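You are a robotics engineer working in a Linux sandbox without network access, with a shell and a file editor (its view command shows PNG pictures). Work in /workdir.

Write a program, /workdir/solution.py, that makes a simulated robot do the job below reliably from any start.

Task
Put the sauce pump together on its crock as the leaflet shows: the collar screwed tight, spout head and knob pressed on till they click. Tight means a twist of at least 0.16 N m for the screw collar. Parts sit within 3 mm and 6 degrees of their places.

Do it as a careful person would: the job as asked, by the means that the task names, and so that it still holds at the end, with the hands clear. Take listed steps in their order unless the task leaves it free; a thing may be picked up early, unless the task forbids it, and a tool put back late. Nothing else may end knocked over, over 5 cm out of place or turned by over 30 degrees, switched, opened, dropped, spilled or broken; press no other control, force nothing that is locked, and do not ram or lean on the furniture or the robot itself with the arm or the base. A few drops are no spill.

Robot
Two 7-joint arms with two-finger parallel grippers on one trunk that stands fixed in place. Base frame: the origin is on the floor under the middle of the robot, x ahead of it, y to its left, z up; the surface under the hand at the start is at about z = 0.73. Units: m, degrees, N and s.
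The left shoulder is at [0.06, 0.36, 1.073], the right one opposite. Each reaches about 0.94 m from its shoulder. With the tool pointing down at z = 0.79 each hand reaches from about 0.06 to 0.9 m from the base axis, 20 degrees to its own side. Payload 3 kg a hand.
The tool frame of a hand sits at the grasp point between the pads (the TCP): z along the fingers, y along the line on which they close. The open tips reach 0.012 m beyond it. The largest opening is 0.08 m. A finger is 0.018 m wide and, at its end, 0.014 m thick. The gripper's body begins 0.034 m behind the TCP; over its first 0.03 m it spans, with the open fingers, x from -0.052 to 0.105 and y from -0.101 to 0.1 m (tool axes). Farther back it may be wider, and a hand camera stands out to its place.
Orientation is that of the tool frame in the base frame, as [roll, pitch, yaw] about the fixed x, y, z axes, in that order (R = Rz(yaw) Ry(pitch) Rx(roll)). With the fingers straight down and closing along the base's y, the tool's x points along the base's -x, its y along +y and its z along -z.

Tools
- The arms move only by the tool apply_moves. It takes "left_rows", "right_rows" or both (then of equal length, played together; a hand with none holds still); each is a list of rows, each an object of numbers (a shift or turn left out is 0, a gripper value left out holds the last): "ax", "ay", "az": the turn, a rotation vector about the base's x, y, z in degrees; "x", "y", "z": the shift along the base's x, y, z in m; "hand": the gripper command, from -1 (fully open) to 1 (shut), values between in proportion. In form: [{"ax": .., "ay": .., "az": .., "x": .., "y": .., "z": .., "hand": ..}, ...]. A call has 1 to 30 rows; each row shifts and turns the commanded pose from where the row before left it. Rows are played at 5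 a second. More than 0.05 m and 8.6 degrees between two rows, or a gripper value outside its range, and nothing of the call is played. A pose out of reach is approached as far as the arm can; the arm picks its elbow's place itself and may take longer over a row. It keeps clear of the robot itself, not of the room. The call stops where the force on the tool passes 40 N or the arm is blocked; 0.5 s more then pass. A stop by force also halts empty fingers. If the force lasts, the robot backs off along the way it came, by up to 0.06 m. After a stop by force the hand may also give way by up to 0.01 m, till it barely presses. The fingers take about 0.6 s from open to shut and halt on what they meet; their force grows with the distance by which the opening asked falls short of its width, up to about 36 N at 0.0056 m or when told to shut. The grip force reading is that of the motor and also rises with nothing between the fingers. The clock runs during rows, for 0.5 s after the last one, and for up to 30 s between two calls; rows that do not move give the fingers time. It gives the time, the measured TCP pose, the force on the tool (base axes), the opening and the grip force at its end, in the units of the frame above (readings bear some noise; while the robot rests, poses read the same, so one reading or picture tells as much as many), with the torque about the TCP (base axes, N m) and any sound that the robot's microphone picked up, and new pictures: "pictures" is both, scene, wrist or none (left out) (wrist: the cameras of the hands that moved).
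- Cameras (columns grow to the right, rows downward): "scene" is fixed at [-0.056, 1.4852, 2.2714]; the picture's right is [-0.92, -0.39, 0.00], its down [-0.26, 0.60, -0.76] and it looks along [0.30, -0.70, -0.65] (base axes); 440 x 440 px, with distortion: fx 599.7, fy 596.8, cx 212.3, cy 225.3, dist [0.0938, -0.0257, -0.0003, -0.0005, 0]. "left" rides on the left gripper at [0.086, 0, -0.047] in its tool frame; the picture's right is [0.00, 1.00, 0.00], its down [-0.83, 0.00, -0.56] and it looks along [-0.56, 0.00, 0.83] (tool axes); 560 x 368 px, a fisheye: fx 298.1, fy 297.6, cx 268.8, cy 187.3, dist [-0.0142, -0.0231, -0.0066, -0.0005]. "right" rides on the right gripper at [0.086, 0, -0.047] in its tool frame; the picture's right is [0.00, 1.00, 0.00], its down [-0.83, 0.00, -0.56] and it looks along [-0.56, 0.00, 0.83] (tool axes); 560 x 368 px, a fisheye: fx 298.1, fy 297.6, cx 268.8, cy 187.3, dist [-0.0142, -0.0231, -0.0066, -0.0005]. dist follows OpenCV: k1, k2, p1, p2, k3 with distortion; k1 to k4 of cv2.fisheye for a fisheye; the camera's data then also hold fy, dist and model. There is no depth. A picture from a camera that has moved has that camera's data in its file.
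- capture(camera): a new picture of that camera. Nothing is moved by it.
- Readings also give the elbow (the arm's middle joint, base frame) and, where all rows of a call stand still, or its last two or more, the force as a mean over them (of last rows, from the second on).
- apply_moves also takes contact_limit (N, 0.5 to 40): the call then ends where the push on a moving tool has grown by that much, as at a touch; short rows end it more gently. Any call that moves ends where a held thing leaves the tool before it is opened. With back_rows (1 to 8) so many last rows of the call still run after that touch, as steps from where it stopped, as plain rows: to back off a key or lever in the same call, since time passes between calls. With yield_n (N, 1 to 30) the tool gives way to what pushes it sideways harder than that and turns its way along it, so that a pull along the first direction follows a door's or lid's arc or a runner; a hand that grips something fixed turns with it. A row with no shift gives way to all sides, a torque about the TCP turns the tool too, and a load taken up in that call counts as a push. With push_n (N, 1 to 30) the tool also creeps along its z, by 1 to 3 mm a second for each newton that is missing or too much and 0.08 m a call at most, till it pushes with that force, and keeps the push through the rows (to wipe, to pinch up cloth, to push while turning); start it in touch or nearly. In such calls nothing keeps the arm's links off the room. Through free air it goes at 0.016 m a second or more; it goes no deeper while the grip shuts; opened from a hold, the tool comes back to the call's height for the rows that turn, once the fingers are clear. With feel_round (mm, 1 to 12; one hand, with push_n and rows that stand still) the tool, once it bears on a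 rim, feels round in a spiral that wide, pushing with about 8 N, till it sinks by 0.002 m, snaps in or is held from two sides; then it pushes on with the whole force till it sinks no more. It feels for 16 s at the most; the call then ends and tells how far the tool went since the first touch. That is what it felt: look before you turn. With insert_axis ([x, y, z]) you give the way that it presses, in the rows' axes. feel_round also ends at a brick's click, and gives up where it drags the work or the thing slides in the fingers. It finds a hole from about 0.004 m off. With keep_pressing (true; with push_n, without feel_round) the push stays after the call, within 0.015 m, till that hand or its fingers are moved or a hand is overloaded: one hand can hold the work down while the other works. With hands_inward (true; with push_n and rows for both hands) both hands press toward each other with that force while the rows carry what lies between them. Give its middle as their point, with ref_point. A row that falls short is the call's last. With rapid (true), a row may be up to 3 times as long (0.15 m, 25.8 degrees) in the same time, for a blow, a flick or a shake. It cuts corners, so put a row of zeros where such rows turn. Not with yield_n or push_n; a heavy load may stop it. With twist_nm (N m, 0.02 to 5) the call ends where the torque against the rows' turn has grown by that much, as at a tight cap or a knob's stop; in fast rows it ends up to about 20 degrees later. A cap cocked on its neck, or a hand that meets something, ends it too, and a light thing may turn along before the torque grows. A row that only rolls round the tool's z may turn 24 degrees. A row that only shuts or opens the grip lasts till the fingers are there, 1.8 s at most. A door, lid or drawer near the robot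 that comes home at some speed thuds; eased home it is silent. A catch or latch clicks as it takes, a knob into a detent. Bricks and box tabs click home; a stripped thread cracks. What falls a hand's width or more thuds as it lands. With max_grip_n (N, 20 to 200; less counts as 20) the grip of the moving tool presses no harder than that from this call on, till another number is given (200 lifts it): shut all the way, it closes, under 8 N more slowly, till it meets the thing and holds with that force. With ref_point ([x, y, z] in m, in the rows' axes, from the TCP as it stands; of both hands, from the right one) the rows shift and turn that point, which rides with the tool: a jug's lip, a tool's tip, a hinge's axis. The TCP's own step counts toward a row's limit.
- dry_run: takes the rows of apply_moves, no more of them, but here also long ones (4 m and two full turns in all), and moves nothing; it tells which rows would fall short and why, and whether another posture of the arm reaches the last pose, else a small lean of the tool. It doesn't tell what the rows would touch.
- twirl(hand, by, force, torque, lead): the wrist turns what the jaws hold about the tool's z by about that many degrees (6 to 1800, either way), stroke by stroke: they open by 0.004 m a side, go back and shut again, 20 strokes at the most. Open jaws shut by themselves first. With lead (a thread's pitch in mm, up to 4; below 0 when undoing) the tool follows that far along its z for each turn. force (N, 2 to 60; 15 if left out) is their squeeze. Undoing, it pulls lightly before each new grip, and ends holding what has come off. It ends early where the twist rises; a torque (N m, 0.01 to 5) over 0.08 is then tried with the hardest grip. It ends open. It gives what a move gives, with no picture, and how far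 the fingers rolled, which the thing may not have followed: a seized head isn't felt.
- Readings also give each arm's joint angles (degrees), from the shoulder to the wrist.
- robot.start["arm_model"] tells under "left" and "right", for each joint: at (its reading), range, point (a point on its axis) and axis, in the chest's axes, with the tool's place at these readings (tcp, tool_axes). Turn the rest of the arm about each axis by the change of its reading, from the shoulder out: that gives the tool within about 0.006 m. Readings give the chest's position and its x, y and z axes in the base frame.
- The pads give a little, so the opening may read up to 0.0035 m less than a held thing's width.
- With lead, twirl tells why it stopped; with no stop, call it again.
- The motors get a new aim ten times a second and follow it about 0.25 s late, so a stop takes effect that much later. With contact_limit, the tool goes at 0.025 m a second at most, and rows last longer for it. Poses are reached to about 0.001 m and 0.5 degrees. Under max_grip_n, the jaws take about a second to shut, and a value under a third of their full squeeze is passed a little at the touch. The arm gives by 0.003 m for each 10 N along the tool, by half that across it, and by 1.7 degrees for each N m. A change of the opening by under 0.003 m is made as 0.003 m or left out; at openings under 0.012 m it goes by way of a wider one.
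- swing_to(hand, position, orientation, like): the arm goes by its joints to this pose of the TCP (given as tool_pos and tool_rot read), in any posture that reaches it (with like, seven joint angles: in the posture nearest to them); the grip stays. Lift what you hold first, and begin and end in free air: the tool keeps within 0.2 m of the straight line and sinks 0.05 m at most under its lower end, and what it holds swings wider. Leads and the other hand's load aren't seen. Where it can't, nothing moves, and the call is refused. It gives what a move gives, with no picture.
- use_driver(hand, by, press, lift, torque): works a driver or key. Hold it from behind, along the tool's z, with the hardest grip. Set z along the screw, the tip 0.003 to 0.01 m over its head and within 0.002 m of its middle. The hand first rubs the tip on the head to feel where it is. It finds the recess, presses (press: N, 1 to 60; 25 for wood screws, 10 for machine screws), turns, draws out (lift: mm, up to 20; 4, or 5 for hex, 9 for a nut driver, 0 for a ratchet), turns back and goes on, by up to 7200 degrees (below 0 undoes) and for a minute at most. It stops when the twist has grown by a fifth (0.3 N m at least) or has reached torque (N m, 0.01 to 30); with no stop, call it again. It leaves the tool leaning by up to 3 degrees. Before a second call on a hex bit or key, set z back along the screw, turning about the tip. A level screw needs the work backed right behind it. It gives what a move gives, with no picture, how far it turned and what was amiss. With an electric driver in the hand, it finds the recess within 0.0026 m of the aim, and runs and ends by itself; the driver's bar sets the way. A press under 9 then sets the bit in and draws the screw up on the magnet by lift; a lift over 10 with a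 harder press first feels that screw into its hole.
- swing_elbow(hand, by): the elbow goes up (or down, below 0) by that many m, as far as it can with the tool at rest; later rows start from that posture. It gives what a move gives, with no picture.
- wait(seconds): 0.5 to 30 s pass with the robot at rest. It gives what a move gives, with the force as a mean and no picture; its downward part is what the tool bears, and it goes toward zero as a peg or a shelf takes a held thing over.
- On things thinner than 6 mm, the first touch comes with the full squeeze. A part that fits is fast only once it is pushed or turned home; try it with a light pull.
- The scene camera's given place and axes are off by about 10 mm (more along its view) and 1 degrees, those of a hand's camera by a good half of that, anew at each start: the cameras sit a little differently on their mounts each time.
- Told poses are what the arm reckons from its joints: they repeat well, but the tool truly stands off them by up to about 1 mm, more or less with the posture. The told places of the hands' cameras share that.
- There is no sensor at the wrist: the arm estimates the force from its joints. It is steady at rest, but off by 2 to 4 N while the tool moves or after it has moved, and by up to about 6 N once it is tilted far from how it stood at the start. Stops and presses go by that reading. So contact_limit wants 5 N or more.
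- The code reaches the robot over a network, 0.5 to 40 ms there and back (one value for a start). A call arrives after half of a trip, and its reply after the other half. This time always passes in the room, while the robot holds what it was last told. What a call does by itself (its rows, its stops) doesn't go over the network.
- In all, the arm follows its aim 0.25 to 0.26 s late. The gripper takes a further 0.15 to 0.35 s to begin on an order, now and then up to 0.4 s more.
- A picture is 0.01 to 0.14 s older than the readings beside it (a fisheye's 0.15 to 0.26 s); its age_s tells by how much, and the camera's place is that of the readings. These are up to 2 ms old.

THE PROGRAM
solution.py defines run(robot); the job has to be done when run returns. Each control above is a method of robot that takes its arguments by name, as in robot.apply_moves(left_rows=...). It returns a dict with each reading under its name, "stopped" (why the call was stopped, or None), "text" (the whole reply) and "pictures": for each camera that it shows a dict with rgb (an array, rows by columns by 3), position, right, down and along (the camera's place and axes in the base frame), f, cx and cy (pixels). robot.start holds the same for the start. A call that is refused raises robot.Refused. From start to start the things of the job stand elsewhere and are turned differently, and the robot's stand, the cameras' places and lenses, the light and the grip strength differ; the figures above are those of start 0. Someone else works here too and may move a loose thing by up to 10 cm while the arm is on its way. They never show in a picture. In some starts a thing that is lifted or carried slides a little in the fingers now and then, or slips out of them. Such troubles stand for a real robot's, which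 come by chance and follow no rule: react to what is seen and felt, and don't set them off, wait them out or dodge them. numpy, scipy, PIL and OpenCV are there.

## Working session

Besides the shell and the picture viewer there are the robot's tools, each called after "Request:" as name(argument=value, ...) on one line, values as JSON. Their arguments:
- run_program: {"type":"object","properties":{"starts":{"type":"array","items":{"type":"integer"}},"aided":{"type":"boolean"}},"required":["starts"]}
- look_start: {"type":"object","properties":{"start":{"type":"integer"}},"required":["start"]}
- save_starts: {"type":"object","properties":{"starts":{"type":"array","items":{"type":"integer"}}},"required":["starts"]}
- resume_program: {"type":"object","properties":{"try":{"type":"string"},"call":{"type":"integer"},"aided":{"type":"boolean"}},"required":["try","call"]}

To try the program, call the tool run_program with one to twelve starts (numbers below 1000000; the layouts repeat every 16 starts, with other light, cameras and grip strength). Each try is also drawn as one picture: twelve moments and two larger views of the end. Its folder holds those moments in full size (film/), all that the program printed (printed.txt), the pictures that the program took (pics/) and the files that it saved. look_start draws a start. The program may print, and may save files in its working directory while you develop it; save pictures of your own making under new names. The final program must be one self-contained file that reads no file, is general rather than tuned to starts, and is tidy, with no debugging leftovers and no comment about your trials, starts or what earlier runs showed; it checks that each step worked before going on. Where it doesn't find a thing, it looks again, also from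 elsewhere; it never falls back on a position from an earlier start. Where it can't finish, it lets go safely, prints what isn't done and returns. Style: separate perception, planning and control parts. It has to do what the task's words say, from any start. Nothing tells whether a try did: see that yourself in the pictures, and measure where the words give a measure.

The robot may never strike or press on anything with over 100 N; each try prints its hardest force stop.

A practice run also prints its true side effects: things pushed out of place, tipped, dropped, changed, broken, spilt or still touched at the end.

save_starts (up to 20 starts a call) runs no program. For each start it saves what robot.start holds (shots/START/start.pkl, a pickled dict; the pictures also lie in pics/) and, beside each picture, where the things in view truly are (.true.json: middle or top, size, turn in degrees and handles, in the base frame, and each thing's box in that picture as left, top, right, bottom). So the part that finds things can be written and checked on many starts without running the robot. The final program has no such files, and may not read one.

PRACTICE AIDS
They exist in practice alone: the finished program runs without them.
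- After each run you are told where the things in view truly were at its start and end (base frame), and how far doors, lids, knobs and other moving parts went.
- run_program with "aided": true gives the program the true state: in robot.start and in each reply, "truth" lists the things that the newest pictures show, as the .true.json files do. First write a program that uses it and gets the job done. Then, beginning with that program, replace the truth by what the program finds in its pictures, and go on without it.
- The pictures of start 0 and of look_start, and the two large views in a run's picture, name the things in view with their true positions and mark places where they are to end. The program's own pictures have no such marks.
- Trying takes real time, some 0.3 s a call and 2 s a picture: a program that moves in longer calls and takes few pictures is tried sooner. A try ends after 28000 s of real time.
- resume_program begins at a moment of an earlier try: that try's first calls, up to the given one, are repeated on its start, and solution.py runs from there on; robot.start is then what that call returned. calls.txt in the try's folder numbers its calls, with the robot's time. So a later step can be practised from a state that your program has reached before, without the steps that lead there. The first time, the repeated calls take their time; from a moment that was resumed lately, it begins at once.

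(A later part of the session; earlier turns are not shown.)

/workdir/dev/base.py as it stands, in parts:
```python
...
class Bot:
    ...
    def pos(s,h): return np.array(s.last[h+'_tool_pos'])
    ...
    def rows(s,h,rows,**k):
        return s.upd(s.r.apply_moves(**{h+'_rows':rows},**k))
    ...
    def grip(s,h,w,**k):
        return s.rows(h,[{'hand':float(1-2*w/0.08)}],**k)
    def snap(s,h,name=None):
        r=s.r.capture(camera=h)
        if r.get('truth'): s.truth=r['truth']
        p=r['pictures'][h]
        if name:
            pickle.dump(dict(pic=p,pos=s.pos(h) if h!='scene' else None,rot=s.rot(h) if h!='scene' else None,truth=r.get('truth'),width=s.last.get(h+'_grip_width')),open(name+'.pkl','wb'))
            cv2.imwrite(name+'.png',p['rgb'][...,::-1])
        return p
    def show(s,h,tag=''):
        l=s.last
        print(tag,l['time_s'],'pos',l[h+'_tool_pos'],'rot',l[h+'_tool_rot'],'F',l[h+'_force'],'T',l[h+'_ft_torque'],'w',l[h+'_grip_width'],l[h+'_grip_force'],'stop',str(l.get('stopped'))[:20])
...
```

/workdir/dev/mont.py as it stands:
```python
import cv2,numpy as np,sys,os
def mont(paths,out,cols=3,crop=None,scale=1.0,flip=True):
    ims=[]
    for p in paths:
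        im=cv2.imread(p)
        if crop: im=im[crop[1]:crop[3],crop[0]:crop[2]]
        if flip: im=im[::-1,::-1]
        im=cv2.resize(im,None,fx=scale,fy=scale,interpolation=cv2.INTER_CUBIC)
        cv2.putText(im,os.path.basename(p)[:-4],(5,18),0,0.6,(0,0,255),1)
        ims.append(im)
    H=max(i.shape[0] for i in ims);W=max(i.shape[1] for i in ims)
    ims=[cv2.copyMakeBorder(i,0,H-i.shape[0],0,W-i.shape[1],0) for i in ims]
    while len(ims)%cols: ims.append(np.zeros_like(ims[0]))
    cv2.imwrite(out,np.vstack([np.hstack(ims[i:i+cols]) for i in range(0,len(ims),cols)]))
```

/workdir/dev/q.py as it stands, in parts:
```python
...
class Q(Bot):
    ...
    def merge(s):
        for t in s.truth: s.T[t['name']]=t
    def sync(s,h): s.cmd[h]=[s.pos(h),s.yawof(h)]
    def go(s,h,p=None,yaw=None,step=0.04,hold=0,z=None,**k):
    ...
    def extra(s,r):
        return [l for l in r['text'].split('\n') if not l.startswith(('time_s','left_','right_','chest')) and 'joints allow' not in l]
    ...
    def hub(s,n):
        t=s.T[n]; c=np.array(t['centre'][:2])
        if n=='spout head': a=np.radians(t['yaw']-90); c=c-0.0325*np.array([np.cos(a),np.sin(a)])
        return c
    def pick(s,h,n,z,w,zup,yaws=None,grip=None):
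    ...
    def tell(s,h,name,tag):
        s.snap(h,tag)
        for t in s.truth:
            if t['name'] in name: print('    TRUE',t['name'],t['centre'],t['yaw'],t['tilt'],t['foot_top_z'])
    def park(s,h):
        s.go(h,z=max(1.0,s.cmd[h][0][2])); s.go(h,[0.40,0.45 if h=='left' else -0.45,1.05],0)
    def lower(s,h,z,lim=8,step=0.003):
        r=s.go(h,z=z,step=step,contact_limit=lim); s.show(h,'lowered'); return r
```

```bash
cd /workdir; grep -v "^{\|^\[(" runs/011*/printed.txt | cut -c1-170
```

```text
regrip 326.9 pos [0.5986, 0.1286, 0.884] rot [-179.7, 0.4, -110.0] F [1.5, -1.6, 8.9] T [0.02, -0.02, 0.04] w 0.0495 43.4 stop None
      yaws [11.0, -35.0, 3.0] rel 46.0 [0.599, 0.126, 0.782] [0.842, 0.877]
push 10 328.6 pos [0.5986, 0.1286, 0.884] rot [-179.7, 0.4, -110.0] F [0.8, -1.2, 10.7] T [0.02, 0.02, 0.05] w 0.0495 43.8 stop None
[] 330.6 pos [0.5977, 0.1284, 0.8838] rot [-179.7, 0.2, -121.9] F [0.2, -1.8, 9.0] T [0.11, -0.11, 0.12] w 0.0495 43.9 stop None
     10 yaws [-1.0, -42.0, 2.0] rel 41.0 [0.598, 0.126, 0.782] [0.842, 0.877]
[] 332.5 pos [0.5975, 0.1283, 0.8837] rot [-179.8, 0.6, -133.6] F [-0.4, -3.1, 9.8] T [0.06, 0.04, 0.25] w 0.0495 43.6 stop None
     10 yaws [-12.0, -53.0, -1.0] rel 41.0 [0.596, 0.126, 0.782] [0.842, 0.877]
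[] 334.5 pos [0.5976, 0.1284, 0.8836] rot [-179.8, 0.5, -145.5] F [-0.8, -2.6, 10.3] T [0.15, -0.03, 0.17] w 0.0495 43.2 stop None
     10 yaws [-24.0, -64.0, -1.0] rel 40.0 [0.596, 0.126, 0.782] [0.842, 0.877]
push 15 336.2 pos [0.5976, 0.1284, 0.8836] rot [-179.8, 0.5, -145.6] F [-2.9, -1.3, 16.2] T [0.18, 0.06, 0.15] w 0.0495 44.3 stop None
[] 338.2 pos [0.598, 0.1279, 0.8835] rot [-179.9, 0.6, -157.6] F [-1.9, -3.5, 14.1] T [0.29, -0.1, 0.27] w 0.0495 44.2 stop None
     15 yaws [-36.0, -76.0, -1.0] rel 40.0 [0.596, 0.126, 0.782] [0.842, 0.877]
[] 340.1 pos [0.5983, 0.1279, 0.8835] rot [-179.9, 0.7, -169.6] F [-0.4, -0.6, 15.0] T [0.01, -0.01, 0.25] w 0.0495 44.2 stop None
     15 yaws [-47.0, -88.0, -2.0] rel 41.0 [0.596, 0.127, 0.782] [0.842, 0.877]
[] 342.1 pos [0.598, 0.1277, 0.8835] rot [-179.9, 0.6, 178.6] F [-1.8, -2.4, 15.1] T [0.1, 0.12, 0.27] w 0.0495 43.4 stop None
     15 yaws [-59.0, -100.0, -3.0] rel 41.0 [0.596, 0.127, 0.782] [0.842, 0.877]
push 20 343.9 pos [0.598, 0.1277, 0.8835] rot [180.0, 0.7, 178.6] F [-4.1, -1.2, 21.3] T [0.12, 0.17, 0.23] w 0.0495 43.5 stop None
[] 345.8 pos [0.5988, 0.1277, 0.8834] rot [-180.0, 0.9, 166.7] F [-1.1, -2.8, 19.3] T [-0.02, -0.09, 0.43] w 0.0495 43.5 stop None
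     20 yaws [-70.0, -111.0, -5.0] rel 41.0 [0.596, 0.128, 0.782] [0.842, 0.877]
[] 347.8 pos [0.5991, 0.1277, 0.8835] rot [179.9, 1.2, 154.8] F [-1.0, -3.6, 18.8] T [0.0, -0.05, 0.44] w 0.0495 43.8 stop None
     20 yaws [-81.0, -122.0, -6.0] rel 41.0 [0.596, 0.128, 0.782] [0.842, 0.877]
[] 349.7 pos [0.5982, 0.1281, 0.8834] rot [179.8, 0.9, 142.6] F [-4.8, -2.8, 20.2] T [0.07, -0.03, 0.36] w 0.0493 43.6 stop None
     20 yaws [-92.0, -132.0, -8.0] rel 40.0 [0.596, 0.129, 0.782] [0.842, 0.877]
push 25 351.5 pos [0.5983, 0.1281, 0.8834] rot [179.8, 0.9, 142.5] F [-6.4, -2.0, 24.7] T [0.08, 0.0, 0.31] w 0.0493 43.3 stop None
[] 353.4 pos [0.5991, 0.1272, 0.8835] rot [179.6, 1.2, 130.8] F [-4.4, -1.9, 24.5] T [-0.09, -0.07, 0.27] w 0.0482 38.9 stop None
     25 yaws [-96.0, -136.0, -9.0] rel 40.0 [0.596, 0.13, 0.782] [0.842, 0.877]
[] 355.4 pos [0.5995, 0.1277, 0.8835] rot [179.5, 1.0, 118.6] F [-1.2, -1.7, 25.2] T [0.12, 0.09, 0.34] w 0.0482 38.4 stop None
     25 yaws [-106.0, -147.0, -11.0] rel 41.0 [0.597, 0.13, 0.782] [0.842, 0.877]
[] 357.4 pos [0.5997, 0.1274, 0.8833] rot [179.3, 0.9, 106.9] F [-3.6, 0.6, 25.9] T [0.0, -0.06, 0.33] w 0.0482 37.8 stop None
     25 yaws [-117.0, -158.0, -14.0] rel 41.0 [0.598, 0.131, 0.782] [0.842, 0.877]
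push 30 359.1 pos [0.5997, 0.1274, 0.8833] rot [179.3, 0.9, 106.8] F [-4.9, 1.5, 30.3] T [0.01, -0.01, 0.28] w 0.0482 38.0 stop None
[] 361.1 pos [0.6, 0.127, 0.8833] rot [179.2, 0.8, 94.9] F [-2.3, -1.6, 30.4] T [0.16, 0.06, 0.54] w 0.0484 38.2 stop None
     30 yaws [-129.0, -169.0, -17.0] rel 40.0 [0.599, 0.131, 0.782] [0.842, 0.877]
[] 363.0 pos [0.5998, 0.1274, 0.8833] rot [179.2, 0.5, 82.7] F [-0.9, -2.4, 29.6] T [0.17, 0.17, 0.44] w 0.0484 38.6 stop None
     30 yaws [-140.0, 179.0, -19.0] rel 41.0 [0.599, 0.131, 0.782] [0.842, 0.877]
[] 365.0 pos [0.6001, 0.1278, 0.8833] rot [179.2, 0.5, 71.1] F [-0.9, -1.6, 30.2] T [0.04, 0.14, 0.53] w 0.0484 38.9 stop None
     30 yaws [-152.0, 168.0, -22.0] rel 40.0 [0.6, 0.131, 0.782] [0.842, 0.877]
     end yaws [-152.0, 168.0, -22.0] rel 40.0 [0.6, 0.131, 0.782] [0.842, 0.877]
```

```bash
cd /workdir; tail -2 runs/011*/calls.txt; cat > dev/e11.py <<'EOF'
def run(robot):
    b=Q(robot); h='left'
    b.go(h,z=1.0); b.snap(h); b.merge()
    C=np.array([0.601,0.1305])
    b.go(h,[0.69,0,1.0],0); b.snap(h); b.merge()
    b.pick(h,'spout head',0.752,0.05,0.99,yaws=[-5])
    b.go(h,np.r_[C,0.99],-112); b.go(h,z=0.955,hold=1); b.tell(h,['spout head','pump plunger'],'head_over')
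    r=b.lower(h,0.90); b.tell(h,['spout head','pump plunger'],'head_touch')
    for f in (8,12,16,20,25,30):
        r=b.rows(h,[{'x':0}]*6,push_n=f,keep_pressing=True); b.show(h,f'push {f} '+str(b.extra(r))); b.tell(h,['spout head','pump plunger'],'head_p%d'%f)
        if 'click' in r['text']: break
    b.grip(h,0.05); b.sync(h); b.go(h,z=1.0);  b.tell(h,['spout head','pump plunger'],'head_done')
    b.go(h,[0.54,0.238,1.0],0); b.snap(h); b.merge()
    b.pick(h,'push knob',0.744,0.06,1.0)
    b.go(h,np.r_[C,1.0],0); b.go(h,z=0.97,hold=1); b.tell(h,['spout head','push knob'],'knob_over')
    r=b.lower(h,0.90); b.tell(h,['spout head','push knob'],'knob_touch')
    for f in (8,12,16,20,25,30):
        r=b.rows(h,[{'x':0}]*6,push_n=f,keep_pressing=True); b.show(h,f'push {f} '+str(b.extra(r))); b.tell(h,['spout head','push knob'],'knob_p%d'%f)
        if 'click' in r['text']: break
    b.grip(h,0.06); b.sync(h); b.go(h,z=1.02);  b.tell(h,['spout head','push knob'],'knob_done')
    b.park(h)
EOF
cat dev/base.py dev/q.py dev/e11.py > solution.py
```

```text
329 366.9 s apply_moves
330 366.9 s capture
```

Request:
resume_program(try="011_start13", call=330, aided=true)

```text
start 13: the program ran to its end; ended at 437 s after 68 calls; force stops 0; side effects: none; picture: runs/012_start13/film.png
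truly, at the start (base frame, m): sauce crock middle [0.598, 0.127, 0.782], turned 6.0 degrees; crock lid middle [0.686, 0.277, 0.744], turned 46.0 degrees; pump barrel middle [0.697, 0.107, 0.794], turned 103.0 degrees; valve ball middle [0.61, -0.098, 0.739], turned 149.0 degrees; pump spring middle [0.613, 0.012, 0.76], turned 21.0 degrees; pump plunger middle [0.754, -0.075, 0.774], turned -152.0 degrees; screw collar middle [0.541, 0.319, 0.747], turned -1.0 degrees; spout head middle [0.73, -0.017, 0.747], turned 85.0 degrees; push knob middle [0.538, 0.238, 0.74], turned 116.0 degrees; crank grip middle [0.6, 0.475, 0.752], turned -90.0 degrees; crank nut middle [0.67, 0.475, 0.741], turned -90.0 degrees; fountain basin middle [0.73, -0.232, 0.745], turned -90.0 degrees; churn crank middle [0.55, 0.585, 0.753], turned -90.0 degrees; large tier middle [0.56, -0.247, 0.743], turned -90.0 degrees; can lid middle [0.65, 0.58, 0.743], turned -90.0 degrees; small parts board middle [0.55, -0.037, 0.742], turned -90.0 degrees
truly, at the end (base frame, m): sauce crock middle [0.601, 0.131, 0.782], turned -22.0 degrees; crock lid middle [0.601, 0.131, 0.842], turned 168.0 degrees; pump plunger middle [0.602, 0.132, 0.874], turned -85.0 degrees; screw collar middle [0.601, 0.131, 0.859], turned -152.0 degrees; spout head middle [0.591, 0.1, 0.922], turned -19.0 degrees; push knob middle [0.601, 0.128, 0.943], turned 140.0 degrees; tier spacer middle [0.54, -0.457, 0.738], turned -90.0 degrees; tier spacer middle [0.54, -0.377, 0.738], turned -90.0 degrees; crank grip middle [0.6, 0.475, 0.752], turned -90.0 degrees; churn crank middle [0.55, 0.585, 0.753], turned -90.0 degrees; large tier middle [0.56, -0.247, 0.743], turned -90.0 degrees; crank nut middle [0.67, 0.475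, 0.741], turned -90.0 degrees; fountain base middle [0.69, -0.417, 0.772], turned -90.0 degrees; can lid middle [0.65, 0.58, 0.743], turned -90.0 degrees; medium tier middle [0.675, -0.567, 0.743], turned -90.0 degrees
, -0.19, -0.11] w 0.0601 0.1 stop None
gripped 412.4 pos [0.5377, 0.2379, 0.7437] rot [179.9, 0.1, 155.7] F [-2.8, -2.2, 0.6] T [0.24, -0.19, -0.11] w 0.0387 44.1 stop None
lifted 415.5 pos [0.5379, 0.2374, 0.9998] rot [179.8, 0.4, 155.6] F [-0.6, -2.2, -0.3] T [0.24, -0.06, -0.14] w 0.0387 44.0 stop None
    TRUE spout head [0.591, 0.099, 0.928] -19.0 4 [0.907, 0.949]
    TRUE push knob [0.601, 0.131, 0.966] 141.0 0 [0.956, 0.976]
   >> ['stopped in row 9 (left hand): the force on the tool changed by as much']
lowered 420.2 pos [0.6013, 0.1302, 0.952] rot [179.9, 0.2, 179.8] F [-1.7, -0.7, -0.4] T [0.1, -0.09, 0.01] w 0.0387 44.2 stop stopped in row 9 (le
    TRUE spout head [0.591, 0.1, 0.928] -19.0 0 [0.911, 0.946]
    TRUE push knob [0.602, 0.13, 0.948] 141.0 0 [0.938, 0.958]
push 8 [] 422.0 pos [0.6015, 0.1303, 0.9515] rot [179.9, 0.4, 179.8] F [-2.2, -0.7, 7.5] T [0.14, -0.21, 0.0] w 0.0387 43.6 stop None
    TRUE spout head [0.591, 0.1, 0.928] -19.0 0 [0.91, 0.946]
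    TRUE push knob [0.602, 0.13, 0.948] 141.0 0 [0.938, 0.958]
push 12 [] 423.7 pos [0.6015, 0.1303, 0.951] rot [179.9, 0.5, 179.8] F [-1.9, -0.3, 11.9] T [0.09, -0.18, 0.0] w 0.0387 43.7 stop None
    TRUE spout head [0.591, 0.1, 0.928] -19.0 0 [0.91, 0.945]
    TRUE push knob [0.602, 0.13, 0.947] 141.0 0 [0.937, 0.958]
push 16 [] 425.5 pos [0.6022, 0.1303, 0.9503] rot [179.9, 0.6, 179.8] F [-1.2, -1.2, 14.6] T [0.19, -0.03, 0.04] w 0.0387 44.2 stop None
    TRUE spout head [0.592, 0.1, 0.927] -19.0 0 [0.909, 0.945]
    TRUE push knob [0.602, 0.13, 0.947] 141.0 0 [0.936, 0.957]
push 20 ['heard: snap, snap'] 427.3 pos [0.6018, 0.1299, 0.9456] rot [179.8, 0.6, 179.8] F [-4.8, 0.7, 19.4] T [0.21, -0.24, 0.09] w 0.0387 43.7 stop None
    TRUE spout head [0.592, 0.1, 0.923] -19.0 0 [0.906, 0.941]
    TRUE push knob [0.602, 0.13, 0.942] 140.0 0 [0.932, 0.952]
push 25 [] 429.1 pos [0.6023, 0.13, 0.9454] rot [179.9, 0.9, 179.8] F [-5.2, 1.2, 24.8] T [0.11, -0.28, 0.11] w 0.0387 43.7 stop None
    TRUE spout head [0.592, 0.1, 0.923] -19.0 1 [0.906, 0.941]
    TRUE push knob [0.603, 0.13, 0.942] 140.0 1 [0.932, 0.952]
push 30 [] 430.8 pos [0.603, 0.1298, 0.9445] rot [179.9, 1.1, 179.8] F [-5.4, 1.5, 29.7] T [0.17, -0.28, 0.06] w 0.0387 44.0 stop None
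    TRUE spout head [0.592, 0.1, 0.923] -19.0 1 [0.905, 0.941]
    TRUE push knob [0.603, 0.13, 0.942] 140.0 1 [0.931, 0.952]
    TRUE spout head [0.591, 0.1, 0.922] -19.0 5 [0.9, 0.943]
    TRUE push knob [0.601, 0.128, 0.943] 140.0 5 [0.931, 0.955]
```

```bash
cd /workdir; cat runs/012*/printed.txt | cut -c1-200
```

```text
PICK spout head left yaw -5 clear 0.01474594929705434
 377.2 pos [0.6967, -0.0155, 0.7518] rot [179.9, 0.2, 175.2] F [-3.2, -2.5, 0.4] T [0.21, -0.18, 0.0] w 0.0504 0.0 stop None
gripped 378.3 pos [0.6966, -0.0155, 0.7519] rot [179.9, 0.2, 175.2] F [-2.8, -2.4, 0.8] T [0.19, -0.14, 0.0] w 0.033 44.1 stop None
lifted 381.4 pos [0.6963, -0.015, 0.99] rot [179.9, 0.1, 175.2] F [-1.4, -1.1, -0.7] T [0.17, -0.14, -0.03] w 0.033 43.8 stop None
    TRUE pump plunger [0.601, 0.13, 0.874] -85.0 0 [0.83, 0.918]
    TRUE spout head [0.588, 0.098, 0.95] -21.0 0 [0.932, 0.968]
   >> ['stopped in row 8 (left hand): the force on the tool changed by as much']
lowered 388.0 pos [0.6011, 0.1289, 0.9399] rot [-179.9, 0.2, 68.3] F [-0.3, -1.5, -0.5] T [0.15, 0.1, 0.03] w 0.033 44.0 stop stopped in row 8 (le
    TRUE pump plunger [0.601, 0.13, 0.874] -85.0 0 [0.83, 0.918]
    TRUE spout head [0.589, 0.098, 0.935] -21.0 0 [0.917, 0.953]
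push 8 [] 389.7 pos [0.6006, 0.1289, 0.9399] rot [179.9, 0.1, 68.3] F [-1.0, -1.4, 6.7] T [0.26, -0.1, 0.04] w 0.033 43.8 stop None
    TRUE pump plunger [0.601, 0.13, 0.874] -85.0 0 [0.83, 0.918]
    TRUE spout head [0.589, 0.098, 0.935] -21.0 0 [0.917, 0.953]
push 12 [] 391.5 pos [0.6014, 0.1288, 0.9397] rot [179.9, 0.0, 68.3] F [-2.6, -0.9, 11.6] T [0.26, -0.1, 0.0] w 0.033 44.3 stop None
    TRUE pump plunger [0.601, 0.13, 0.874] -85.0 0 [0.83, 0.918]
    TRUE spout head [0.589, 0.098, 0.935] -21.0 0 [0.917, 0.953]
push 16 [] 393.3 pos [0.6013, 0.1287, 0.9396] rot [179.8, 0.0, 68.3] F [-2.4, 0.1, 15.7] T [0.17, -0.11, -0.01] w 0.033 43.9 stop None
    TRUE pump plunger [0.601, 0.13, 0.874] -85.0 0 [0.83, 0.918]
    TRUE spout head [0.589, 0.097, 0.935] -21.0 1 [0.917, 0.953]
push 20 [] 395.1 pos [0.6013, 0.1285, 0.9395] rot [179.7, -0.1, 68.3] F [-3.2, 0.5, 19.6] T [0.21, -0.1, 0.0] w 0.033 44.0 stop None
    TRUE pump plunger [0.602, 0.13, 0.874] -85.0 0 [0.83, 0.918]
    TRUE spout head [0.589, 0.097, 0.935] -21.0 1 [0.916, 0.953]
push 25 [] 396.8 pos [0.6013, 0.1278, 0.9323] rot [179.6, 0.5, 68.2] F [-5.0, 0.3, 21.5] T [0.14, -0.01, 0.04] w 0.033 44.3 stop None
    TRUE pump plunger [0.602, 0.13, 0.874] -85.0 1 [0.83, 0.918]
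    TRUE spout head [0.59, 0.097, 0.921] -20.0 15 [0.891, 0.95]
push 30 [] 398.6 pos [0.6014, 0.1279, 0.9322] rot [179.4, 0.5, 68.2] F [-5.7, 0.0, 29.4] T [0.13, 0.0, 0.05] w 0.033 43.9 stop None
    TRUE pump plunger [0.602, 0.13, 0.874] -85.0 1 [0.83, 0.918]
    TRUE spout head [0.59, 0.097, 0.921] -20.0 15 [0.891, 0.95]
    TRUE pump plunger [0.601, 0.131, 0.874] -85.0 0 [0.83, 0.918]
    TRUE spout head [0.591, 0.099, 0.928] -19.0 4 [0.907, 0.949]
PICK push knob left yaw -24.31793136312794 clear 0.0149
 410.6 pos [0.5378, 0.2379, 0.7438] rot [179.9, 0.1, 155.7] F [-2.8, -2.1, 0.8] T [0.25, -0.19, -0.11] w 0.0601 0.1 stop None
gripped 412.4 pos [0.5377, 0.2379, 0.7437] rot [179.9, 0.1, 155.7] F [-2.8, -2.2, 0.6] T [0.24, -0.19, -0.11] w 0.0387 44.1 stop None
lifted 415.5 pos [0.5379, 0.2374, 0.9998] rot [179.8, 0.4, 155.6] F [-0.6, -2.2, -0.3] T [0.24, -0.06, -0.14] w 0.0387 44.0 stop None
    TRUE spout head [0.591, 0.099, 0.928] -19.0 4 [0.907, 0.949]
    TRUE push knob [0.601, 0.131, 0.966] 141.0 0 [0.956, 0.976]
   >> ['stopped in row 9 (left hand): the force on the tool changed by as much']
lowered 420.2 pos [0.6013, 0.1302, 0.952] rot [179.9, 0.2, 179.8] F [-1.7, -0.7, -0.4] T [0.1, -0.09, 0.01] w 0.0387 44.2 stop stopped in row 9 (le
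    TRUE spout head [0.591, 0.1, 0.928] -19.0 0 [0.911, 0.946]
    TRUE push knob [0.602, 0.13, 0.948] 141.0 0 [0.938, 0.958]
push 8 [] 422.0 pos [0.6015, 0.1303, 0.9515] rot [179.9, 0.4, 179.8] F [-2.2, -0.7, 7.5] T [0.14, -0.21, 0.0] w 0.0387 43.6 stop None
    TRUE spout head [0.591, 0.1, 0.928] -19.0 0 [0.91, 0.946]
    TRUE push knob [0.602, 0.13, 0.948] 141.0 0 [0.938, 0.958]
push 12 [] 423.7 pos [0.6015, 0.1303, 0.951] rot [179.9, 0.5, 179.8] F [-1.9, -0.3, 11.9] T [0.09, -0.18, 0.0] w 0.0387 43.7 stop None
    TRUE spout head [0.591, 0.1, 0.928] -19.0 0 [0.91, 0.945]
    TRUE push knob [0.602, 0.13, 0.947] 141.0 0 [0.937, 0.958]
push 16 [] 425.5 pos [0.6022, 0.1303, 0.9503] rot [179.9, 0.6, 179.8] F [-1.2, -1.2, 14.6] T [0.19, -0.03, 0.04] w 0.0387 44.2 stop None
    TRUE spout head [0.592, 0.1, 0.927] -19.0 0 [0.909, 0.945]
    TRUE push knob [0.602, 0.13, 0.947] 141.0 0 [0.936, 0.957]
push 20 ['heard: snap, snap'] 427.3 pos [0.6018, 0.1299, 0.9456] rot [179.8, 0.6, 179.8] F [-4.8, 0.7, 19.4] T [0.21, -0.24, 0.09] w 0.0387 43.7 stop None
    TRUE spout head [0.592, 0.1, 0.923] -19.0 0 [0.906, 0.941]
    TRUE push knob [0.602, 0.13, 0.942] 140.0 0 [0.932, 0.952]
push 25 [] 429.1 pos [0.6023, 0.13, 0.9454] rot [179.9, 0.9, 179.8] F [-5.2, 1.2, 24.8] T [0.11, -0.28, 0.11] w 0.0387 43.7 stop None
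    TRUE spout head [0.592, 0.1, 0.923] -19.0 1 [0.906, 0.941]
    TRUE push knob [0.603, 0.13, 0.942] 140.0 1 [0.932, 0.952]
push 30 [] 430.8 pos [0.603, 0.1298, 0.9445] rot [179.9, 1.1, 179.8] F [-5.4, 1.5, 29.7] T [0.17, -0.28, 0.06] w 0.0387 44.0 stop None
    TRUE spout head [0.592, 0.1, 0.923] -19.0 1 [0.905, 0.941]
    TRUE push knob [0.603, 0.13, 0.942] 140.0 1 [0.931, 0.952]
    TRUE spout head [0.591, 0.1, 0.922] -19.0 5 [0.9, 0.943]
    TRUE push knob [0.601, 0.128, 0.943] 140.0 5 [0.931, 0.955]
```

```bash
cd /workdir; python -c "
import sys; sys.path.insert(0,'dev')
from mont import mont
r='runs/012_start13/'
mont([r+n+'.png' for n in ['head_pre','head_held','head_over','head_touch','head_p25','head_done','knob_touch','knob_p20','knob_done']],'view/a.png',3,crop=(130,100,410,368),scale=1.6)
"; ls runs/012_start13 runs/012_start13/film
```

```text
runs/012_start13:
calls.txt
film
film.png
head_done.pkl
head_done.png
head_held.pkl
head_held.png
head_over.pkl
head_over.png
head_p12.pkl
head_p12.png
head_p16.pkl
head_p16.png
head_p20.pkl
head_p20.png
head_p25.pkl
head_p25.png
head_p30.pkl
head_p30.png
head_p8.pkl
head_p8.png
head_pre.pkl
head_pre.png
head_touch.pkl
head_touch.png
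knob_done.pkl
knob_done.png
knob_held.pkl
knob_held.png
knob_over.pkl
knob_over.png
knob_p12.pkl
knob_p12.png
knob_p16.pkl
knob_p16.png
knob_p20.pkl
knob_p20.png
knob_p25.pkl
knob_p25.png
knob_p30.pkl
knob_p30.png
knob_p8.pkl
knob_p8.png
knob_pre.pkl
knob_pre.png
knob_touch.pkl
knob_touch.png
pics
printed.txt
solution.py

runs/012_start13/film:
00_318s.png
01_336s.png
02_336s.png
03_355s.png
04_355s.png
05_376s.png
06_376s.png
07_397s.png
08_397s.png
09_418s.png
10_418s.png
11_437s.png
```

View /workdir/view/a.png

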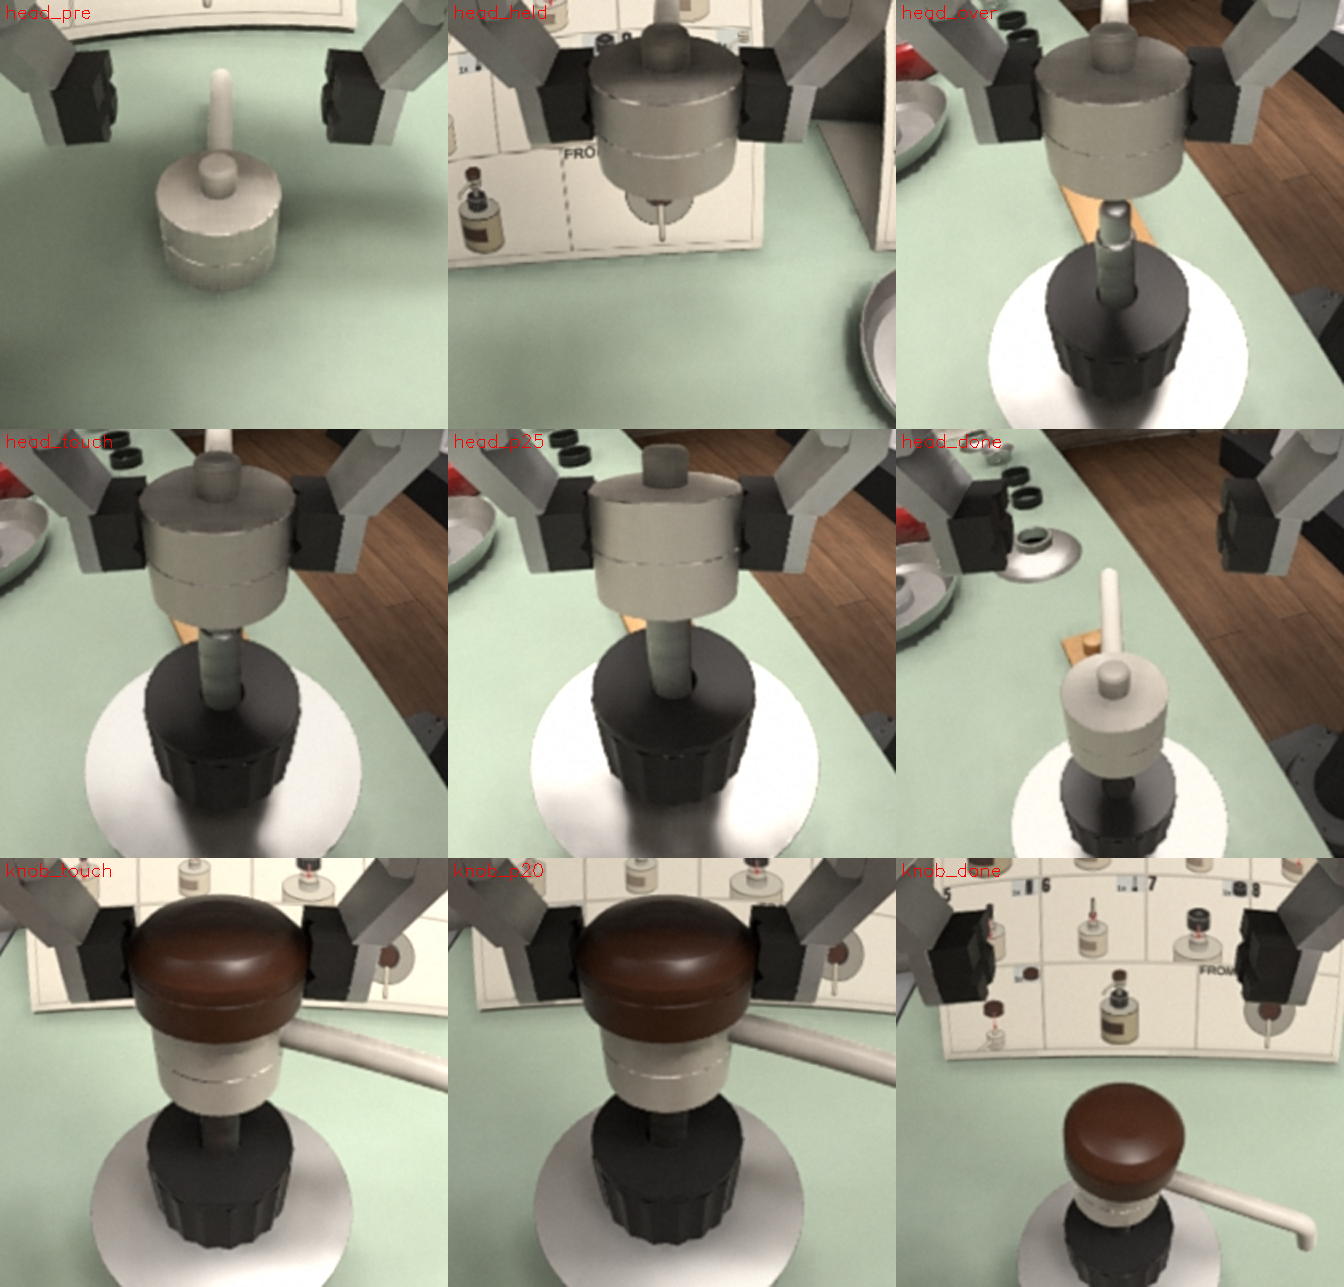

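View /workdir/runs/012_start13/film.png

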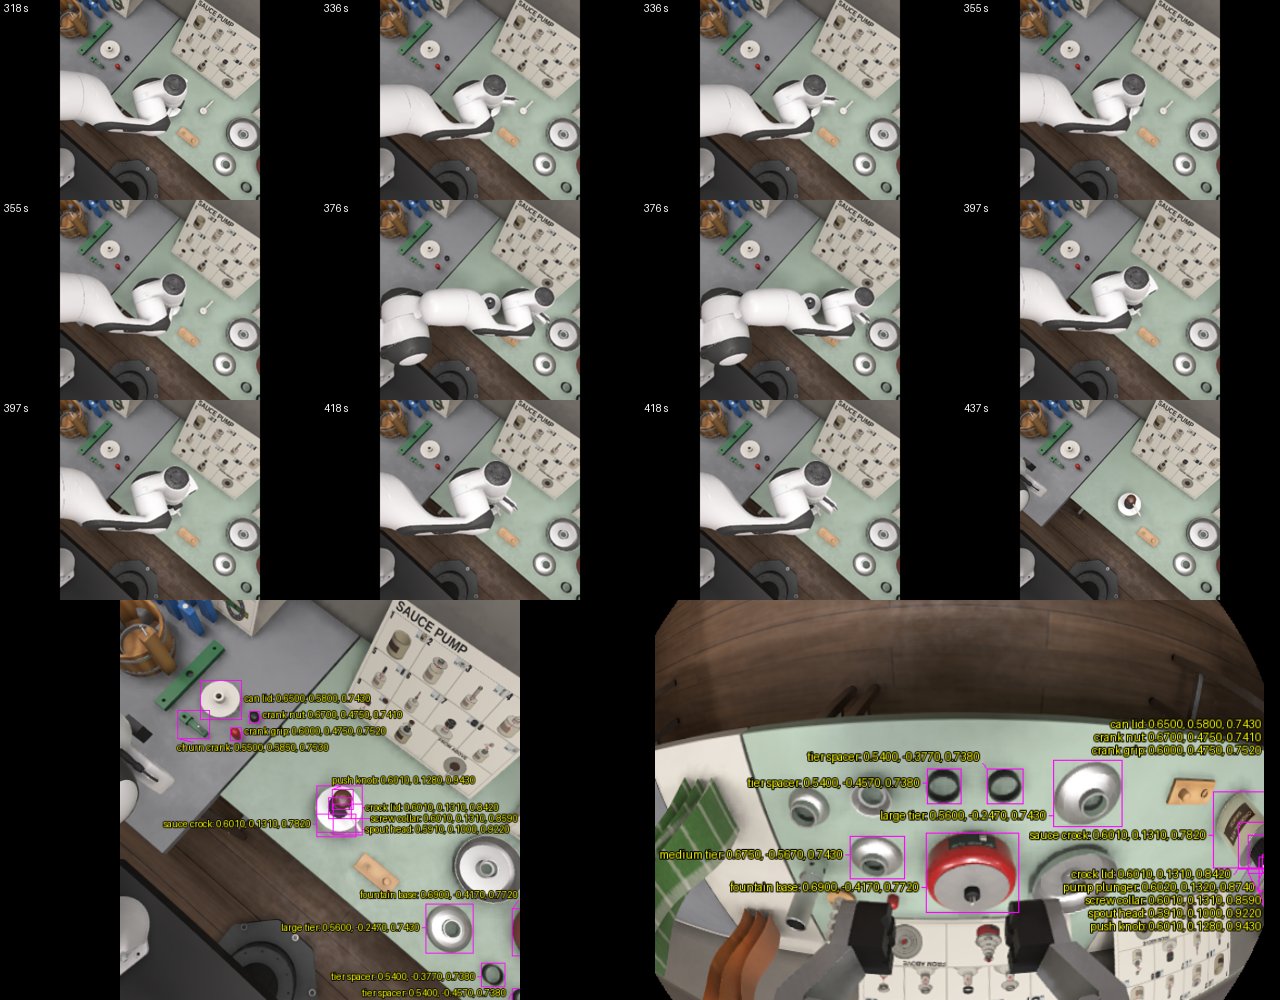

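```bash
cd /workdir; cat > dev/e12.py <<'EOF'
def run(robot):
    b=Q(robot); h='left'
    b.go(h,z=1.0); b.snap(h); b.merge()
    C=np.array([0.6012,0.1305])
    b.go(h,[0.69,0,1.0],0); b.snap(h); b.merge()
    b.pick(h,'spout head',0.747,0.05,0.99,yaws=[-5])
    N=['spout head','pump plunger','push knob']
    def fix(z,C):
        e=np.r_[C-b.pos(h)[:2],0]; b.go(h,b.cmd[h][0]+e,z=z,step=0.005,hold=1); b.show(h,'fixed')
    b.go(h,np.r_[C,0.99],-112); b.go(h,z=0.965,hold=1); b.tell(h,N,'head_over'); b.merge()
    off=b.hub('spout head')-b.pos(h)[:2]; print('off',off)
    fix(0.945,C-off);  b.tell(h,N,'head_over')
    r=b.lower(h,0.90); b.tell(h,N,'head_touch')
    for f in (8,12,16,20,25,30):
        r=b.rows(h,[{'x':0}]*6,push_n=f,keep_pressing=True); b.show(h,f'push {f} '+str(b.extra(r))); b.tell(h,N,'head_p%d'%f)
        if 'heard' in r['text']: break
    r=b.rows(h,[{'x':0}]*6,push_n=1,keep_pressing=True); b.show(h,'eased');b.tell(h,N,'head_e')
    b.grip(h,0.05); b.sync(h); b.go(h,z=1.0);  b.tell(h,N,'head_done')
    b.go(h,[0.54,0.238,1.0],0); b.snap(h); b.merge()
    b.pick(h,'push knob',0.744,0.06,1.0)
    b.go(h,np.r_[C,1.0],-112); b.go(h,z=0.98,hold=1); b.tell(h,N,'knob_over'); b.merge()
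    off=b.hub('push knob')-b.pos(h)[:2]; print('off',off)
    fix(0.962,b.hub('spout head')-off)
    r=b.lower(h,0.90); b.tell(h,N,'knob_touch')
    for f in (8,12,16,20,25,30):
        r=b.rows(h,[{'x':0}]*6,push_n=f,keep_pressing=True); b.show(h,f'push {f} '+str(b.extra(r))); b.tell(h,N,'knob_p%d'%f)
        if 'heard' in r['text']: break
    r=b.rows(h,[{'x':0}]*6,push_n=1,keep_pressing=True); b.show(h,'eased');b.tell(h,N,'knob_e')
    b.grip(h,0.06); b.sync(h); b.go(h,z=1.02);  b.tell(h,N,'knob_done')
    robot.wait(seconds=20); b.tell(h,N,'knob_done2')
EOF
cat dev/base.py dev/q.py dev/e12.py > solution.py
```

```text
(no output)
```

Request:
resume_program(try="011_start13", call=330, aided=true)

```text
start 13: the program ran to its end; ended at 453 s after 65 calls; force stops 0; side effects: none; picture: runs/013_start13/film.png
truly, at the start (base frame, m): sauce crock middle [0.598, 0.127, 0.782], turned 6.0 degrees; crock lid middle [0.686, 0.277, 0.744], turned 46.0 degrees; pump barrel middle [0.697, 0.107, 0.794], turned 103.0 degrees; valve ball middle [0.61, -0.098, 0.739], turned 149.0 degrees; pump spring middle [0.613, 0.012, 0.76], turned 21.0 degrees; pump plunger middle [0.754, -0.075, 0.774], turned -152.0 degrees; screw collar middle [0.541, 0.319, 0.747], turned -1.0 degrees; spout head middle [0.73, -0.017, 0.747], turned 85.0 degrees; push knob middle [0.538, 0.238, 0.74], turned 116.0 degrees; crank grip middle [0.6, 0.475, 0.752], turned -90.0 degrees; crank nut middle [0.67, 0.475, 0.741], turned -90.0 degrees; fountain basin middle [0.73, -0.232, 0.745], turned -90.0 degrees; churn crank middle [0.55, 0.585, 0.753], turned -90.0 degrees; large tier middle [0.56, -0.247, 0.743], turned -90.0 degrees; can lid middle [0.65,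 0.58, 0.743], turned -90.0 degrees; small parts board middle [0.55, -0.037, 0.742], turned -90.0 degrees
truly, at the end (base frame, m): sauce crock middle [0.601, 0.131, 0.782], turned -22.0 degrees; crock lid middle [0.601, 0.131, 0.842], turned 168.0 degrees; pump plunger middle [0.601, 0.13, 0.874], turned -85.0 degrees; screw collar middle [0.601, 0.131, 0.859], turned -152.0 degrees; spout head middle [0.59, 0.1, 0.924], turned -22.0 degrees; push knob middle [0.601, 0.13, 0.942], turned 29.0 degrees; small parts board middle [0.55, -0.037, 0.742], turned -90.0 degrees; tier spacer middle [0.54, -0.457, 0.738], turned -90.0 degrees; tier spacer middle [0.54, -0.377, 0.738], turned -90.0 degrees; leaflet middle [0.949, 0.107, 0.863], turned -90.0 degrees; large tier middle [0.56, -0.247, 0.743], turned -90.0 degrees; fountain base middle [0.69, -0.417, 0.772], turned -90.0 degrees; medium tier middle [0.675, -0.567, 0.743], turned -90.0 degrees; crank grip middle [0.6, 0.475, 0.752], turned -90.0 degrees; crank nut middle [0.67, 0.475, 0.741], turned -90.0 degrees
.3, 68.1] F [-1.3, -0.8, 0.2] T [0.11, -0.07, 0.01] w 0.0387 43.4 stop None
   >> ['stopped in row 8 (left hand): the force on the tool changed by as much']
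lowered 421.6 pos [0.6016, 0.1292, 0.9475] rot [179.8, 0.3, 68.1] F [-1.3, -2.2, -0.5] T [0.27, -0.13, 0.03] w 0.0387 43.6 stop stopped in row 8 (le
    TRUE pump plunger [0.601, 0.13, 0.874] -85.0 0 [0.83, 0.918]
    TRUE spout head [0.59, 0.1, 0.924] -22.0 0 [0.906, 0.941]
    TRUE push knob [0.602, 0.13, 0.943] 29.0 0 [0.933, 0.953]
push 8 [] 423.4 pos [0.6018, 0.1288, 0.9473] rot [179.6, 0.2, 68.1] F [-1.4, -2.0, 9.0] T [0.32, -0.05, 0.07] w 0.0387 44.0 stop None
    TRUE pump plunger [0.601, 0.13, 0.874] -85.0 0 [0.83, 0.918]
    TRUE spout head [0.59, 0.1, 0.923] -22.0 0 [0.906, 0.941]
    TRUE push knob [0.602, 0.13, 0.943] 29.0 0 [0.933, 0.953]
push 12 [] 425.1 pos [0.6022, 0.1291, 0.9471] rot [179.5, 0.3, 68.1] F [-1.9, -2.6, 13.2] T [0.36, -0.08, 0.05] w 0.0387 43.5 stop None
    TRUE pump plunger [0.602, 0.13, 0.874] -85.0 0 [0.83, 0.918]
    TRUE spout head [0.59, 0.1, 0.923] -22.0 0 [0.906, 0.941]
    TRUE push knob [0.603, 0.13, 0.943] 29.0 0 [0.933, 0.953]
push 16 [] 426.9 pos [0.602, 0.1287, 0.947] rot [179.4, 0.2, 68.1] F [-2.1, -1.9, 15.7] T [0.34, -0.13, 0.03] w 0.0387 43.7 stop None
    TRUE pump plunger [0.602, 0.13, 0.874] -85.0 0 [0.83, 0.918]
    TRUE spout head [0.59, 0.1, 0.923] -22.0 0 [0.906, 0.941]
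    TRUE push knob [0.603, 0.13, 0.943] 29.0 0 [0.933, 0.953]
push 20 ['heard: snap'] 428.7 pos [0.6019, 0.1295, 0.9462] rot [179.7, 0.2, 68.1] F [-3.9, -0.2, 19.4] T [0.29, 0.09, -0.02] w 0.0387 43.5 stop None
    TRUE pump plunger [0.602, 0.13, 0.874] -85.0 0 [0.83, 0.918]
    TRUE spout head [0.59, 0.1, 0.923] -22.0 0 [0.906, 0.941]
    TRUE push knob [0.602, 0.13, 0.942] 29.0 0 [0.932, 0.952]
eased 430.4 pos [0.6015, 0.1294, 0.9463] rot [179.8, 0.3, 68.1] F [-0.8, -2.6, 0.3] T [0.34, 0.0, -0.04] w 0.0387 44.3 stop None
    TRUE pump plunger [0.602, 0.13, 0.874] -85.0 0 [0.83, 0.918]
    TRUE spout head [0.59, 0.1, 0.924] -22.0 0 [0.906, 0.941]
    TRUE push knob [0.602, 0.13, 0.942] 29.0 0 [0.932, 0.952]
    TRUE pump plunger [0.601, 0.13, 0.874] -85.0 0 [0.83, 0.918]
    TRUE spout head [0.59, 0.1, 0.924] -22.0 0 [0.906, 0.941]
    TRUE push knob [0.601, 0.13, 0.942] 29.0 0 [0.932, 0.952]
    TRUE pump plunger [0.601, 0.13, 0.874] -85.0 0 [0.83, 0.918]
    TRUE spout head [0.59, 0.1, 0.924] -22.0 0 [0.906, 0.941]
    TRUE push knob [0.601, 0.13, 0.942] 29.0 0 [0.932, 0.952]
```

```bash
cd /workdir; cat runs/013*/printed.txt | cut -c1-170 | head -40
```

```text
PICK spout head left yaw -5 clear 0.01474594929705434
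 377.1 pos [0.6969, -0.0138, 0.7474] rot [179.9, 0.2, 175.3] F [-2.6, -3.0, 0.3] T [0.25, -0.13, 0.04] w 0.0504 0.1 stop None
gripped 378.8 pos [0.6965, -0.0138, 0.7469] rot [179.9, 0.2, 175.3] F [-2.1, -2.4, 0.4] T [0.23, -0.1, 0.0] w 0.0332 44.0 stop None
lifted 381.8 pos [0.6967, -0.0135, 0.991] rot [179.9, 0.2, 175.3] F [-1.6, -1.6, -1.2] T [0.1, -0.24, -0.05] w 0.0332 43.8 stop None
    TRUE pump plunger [0.601, 0.13, 0.874] -85.0 0 [0.83, 0.918]
    TRUE spout head [0.587, 0.1, 0.966] -22.0 0 [0.948, 0.984]
    TRUE push knob [0.538, 0.238, 0.74] 116.0 0 [0.73, 0.75]
off [-0.00072529 -0.00056652]
fixed 387.9 pos [0.6022, 0.1306, 0.9454] rot [179.9, 0.4, 68.3] F [-0.1, -1.4, 0.0] T [0.1, 0.1, 0.02] w 0.0332 44.2 stop None
    TRUE pump plunger [0.601, 0.13, 0.874] -85.0 0 [0.83, 0.918]
    TRUE spout head [0.59, 0.1, 0.946] -22.0 0 [0.928, 0.964]
    TRUE push knob [0.538, 0.238, 0.74] 116.0 0 [0.73, 0.75]
   >> ['stopped in row 8 (left hand): the force on the tool changed by as much']
lowered 390.2 pos [0.6025, 0.1311, 0.9281] rot [180.0, 0.4, 68.3] F [-1.5, -1.4, -0.7] T [0.24, -0.07, 0.0] w 0.0332 44.6 stop stopped in row 8 (le
    TRUE pump plunger [0.601, 0.13, 0.874] -85.0 1 [0.83, 0.918]
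    TRUE spout head [0.59, 0.1, 0.929] -22.0 0 [0.911, 0.947]
    TRUE push knob [0.538, 0.238, 0.74] 116.0 0 [0.73, 0.75]
push 8 [] 391.9 pos [0.6026, 0.1309, 0.9276] rot [179.8, 0.3, 68.3] F [-2.6, 0.8, 8.2] T [0.28, 0.0, -0.02] w 0.0332 43.8 stop None
    TRUE pump plunger [0.602, 0.13, 0.874] -85.0 1 [0.83, 0.918]
    TRUE spout head [0.59, 0.1, 0.928] -22.0 0 [0.911, 0.946]
    TRUE push knob [0.538, 0.238, 0.74] 116.0 0 [0.73, 0.75]
push 12 [] 393.7 pos [0.6025, 0.1309, 0.927] rot [179.8, 0.2, 68.3] F [-3.9, 1.0, 11.9] T [0.34, -0.02, -0.03] w 0.0332 43.9 stop None
    TRUE pump plunger [0.602, 0.13, 0.874] -85.0 1 [0.83, 0.918]
    TRUE spout head [0.59, 0.1, 0.928] -22.0 0 [0.91, 0.945]
    TRUE push knob [0.538, 0.238, 0.74] 116.0 0 [0.73, 0.75]
push 16 ['heard: snap'] 395.5 pos [0.6028, 0.131, 0.9229] rot [179.8, 0.3, 68.2] F [-5.5, 0.7, 14.0] T [0.22, -0.19, 0.08] w 0.0332 44.1 stop None
    TRUE pump plunger [0.602, 0.13, 0.874] -85.0 1 [0.83, 0.918]
    TRUE spout head [0.59, 0.1, 0.924] -22.0 0 [0.906, 0.941]
    TRUE push knob [0.538, 0.238, 0.74] 116.0 0 [0.73, 0.75]
eased 397.3 pos [0.6023, 0.131, 0.923] rot [179.9, 0.4, 68.3] F [-2.5, -1.1, 0.6] T [0.17, -0.27, 0.04] w 0.0332 44.3 stop None
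    TRUE pump plunger [0.602, 0.13, 0.874] -85.0 1 [0.83, 0.918]
    TRUE spout head [0.59, 0.1, 0.924] -22.0 0 [0.906, 0.941]
    TRUE push knob [0.538, 0.238, 0.74] 116.0 0 [0.73, 0.75]
    TRUE pump plunger [0.601, 0.131, 0.874] -85.0 0 [0.83, 0.918]
    TRUE spout head [0.589, 0.101, 0.924] -22.0 1 [0.906, 0.942]
    TRUE push knob [0.538, 0.238, 0.74] 116.0 0 [0.73, 0.75]
PICK push knob left yaw -24.31793136312794 clear 0.0149
 409.1 pos [0.5386, 0.2371, 0.7444] rot [179.9, 0.1, 155.6] F [-1.1, -2.1, 0.5] T [0.12, -0.03, -0.06] w 0.0603 0.1 stop None
gripped 411.0 pos [0.5386, 0.2372, 0.7441] rot [179.9, 0.1, 155.6] F [-0.9, -2.1, 0.2] T [0.12, -0.02, -0.06] w 0.0387 44.1 stop None
lifted 414.0 pos [0.5383, 0.2368, 1.0] rot [179.8, 0.3, 155.5] F [-1.1, -1.0, -1.2] T [0.14, -0.01, -0.02] w 0.0387 43.8 stop None
```

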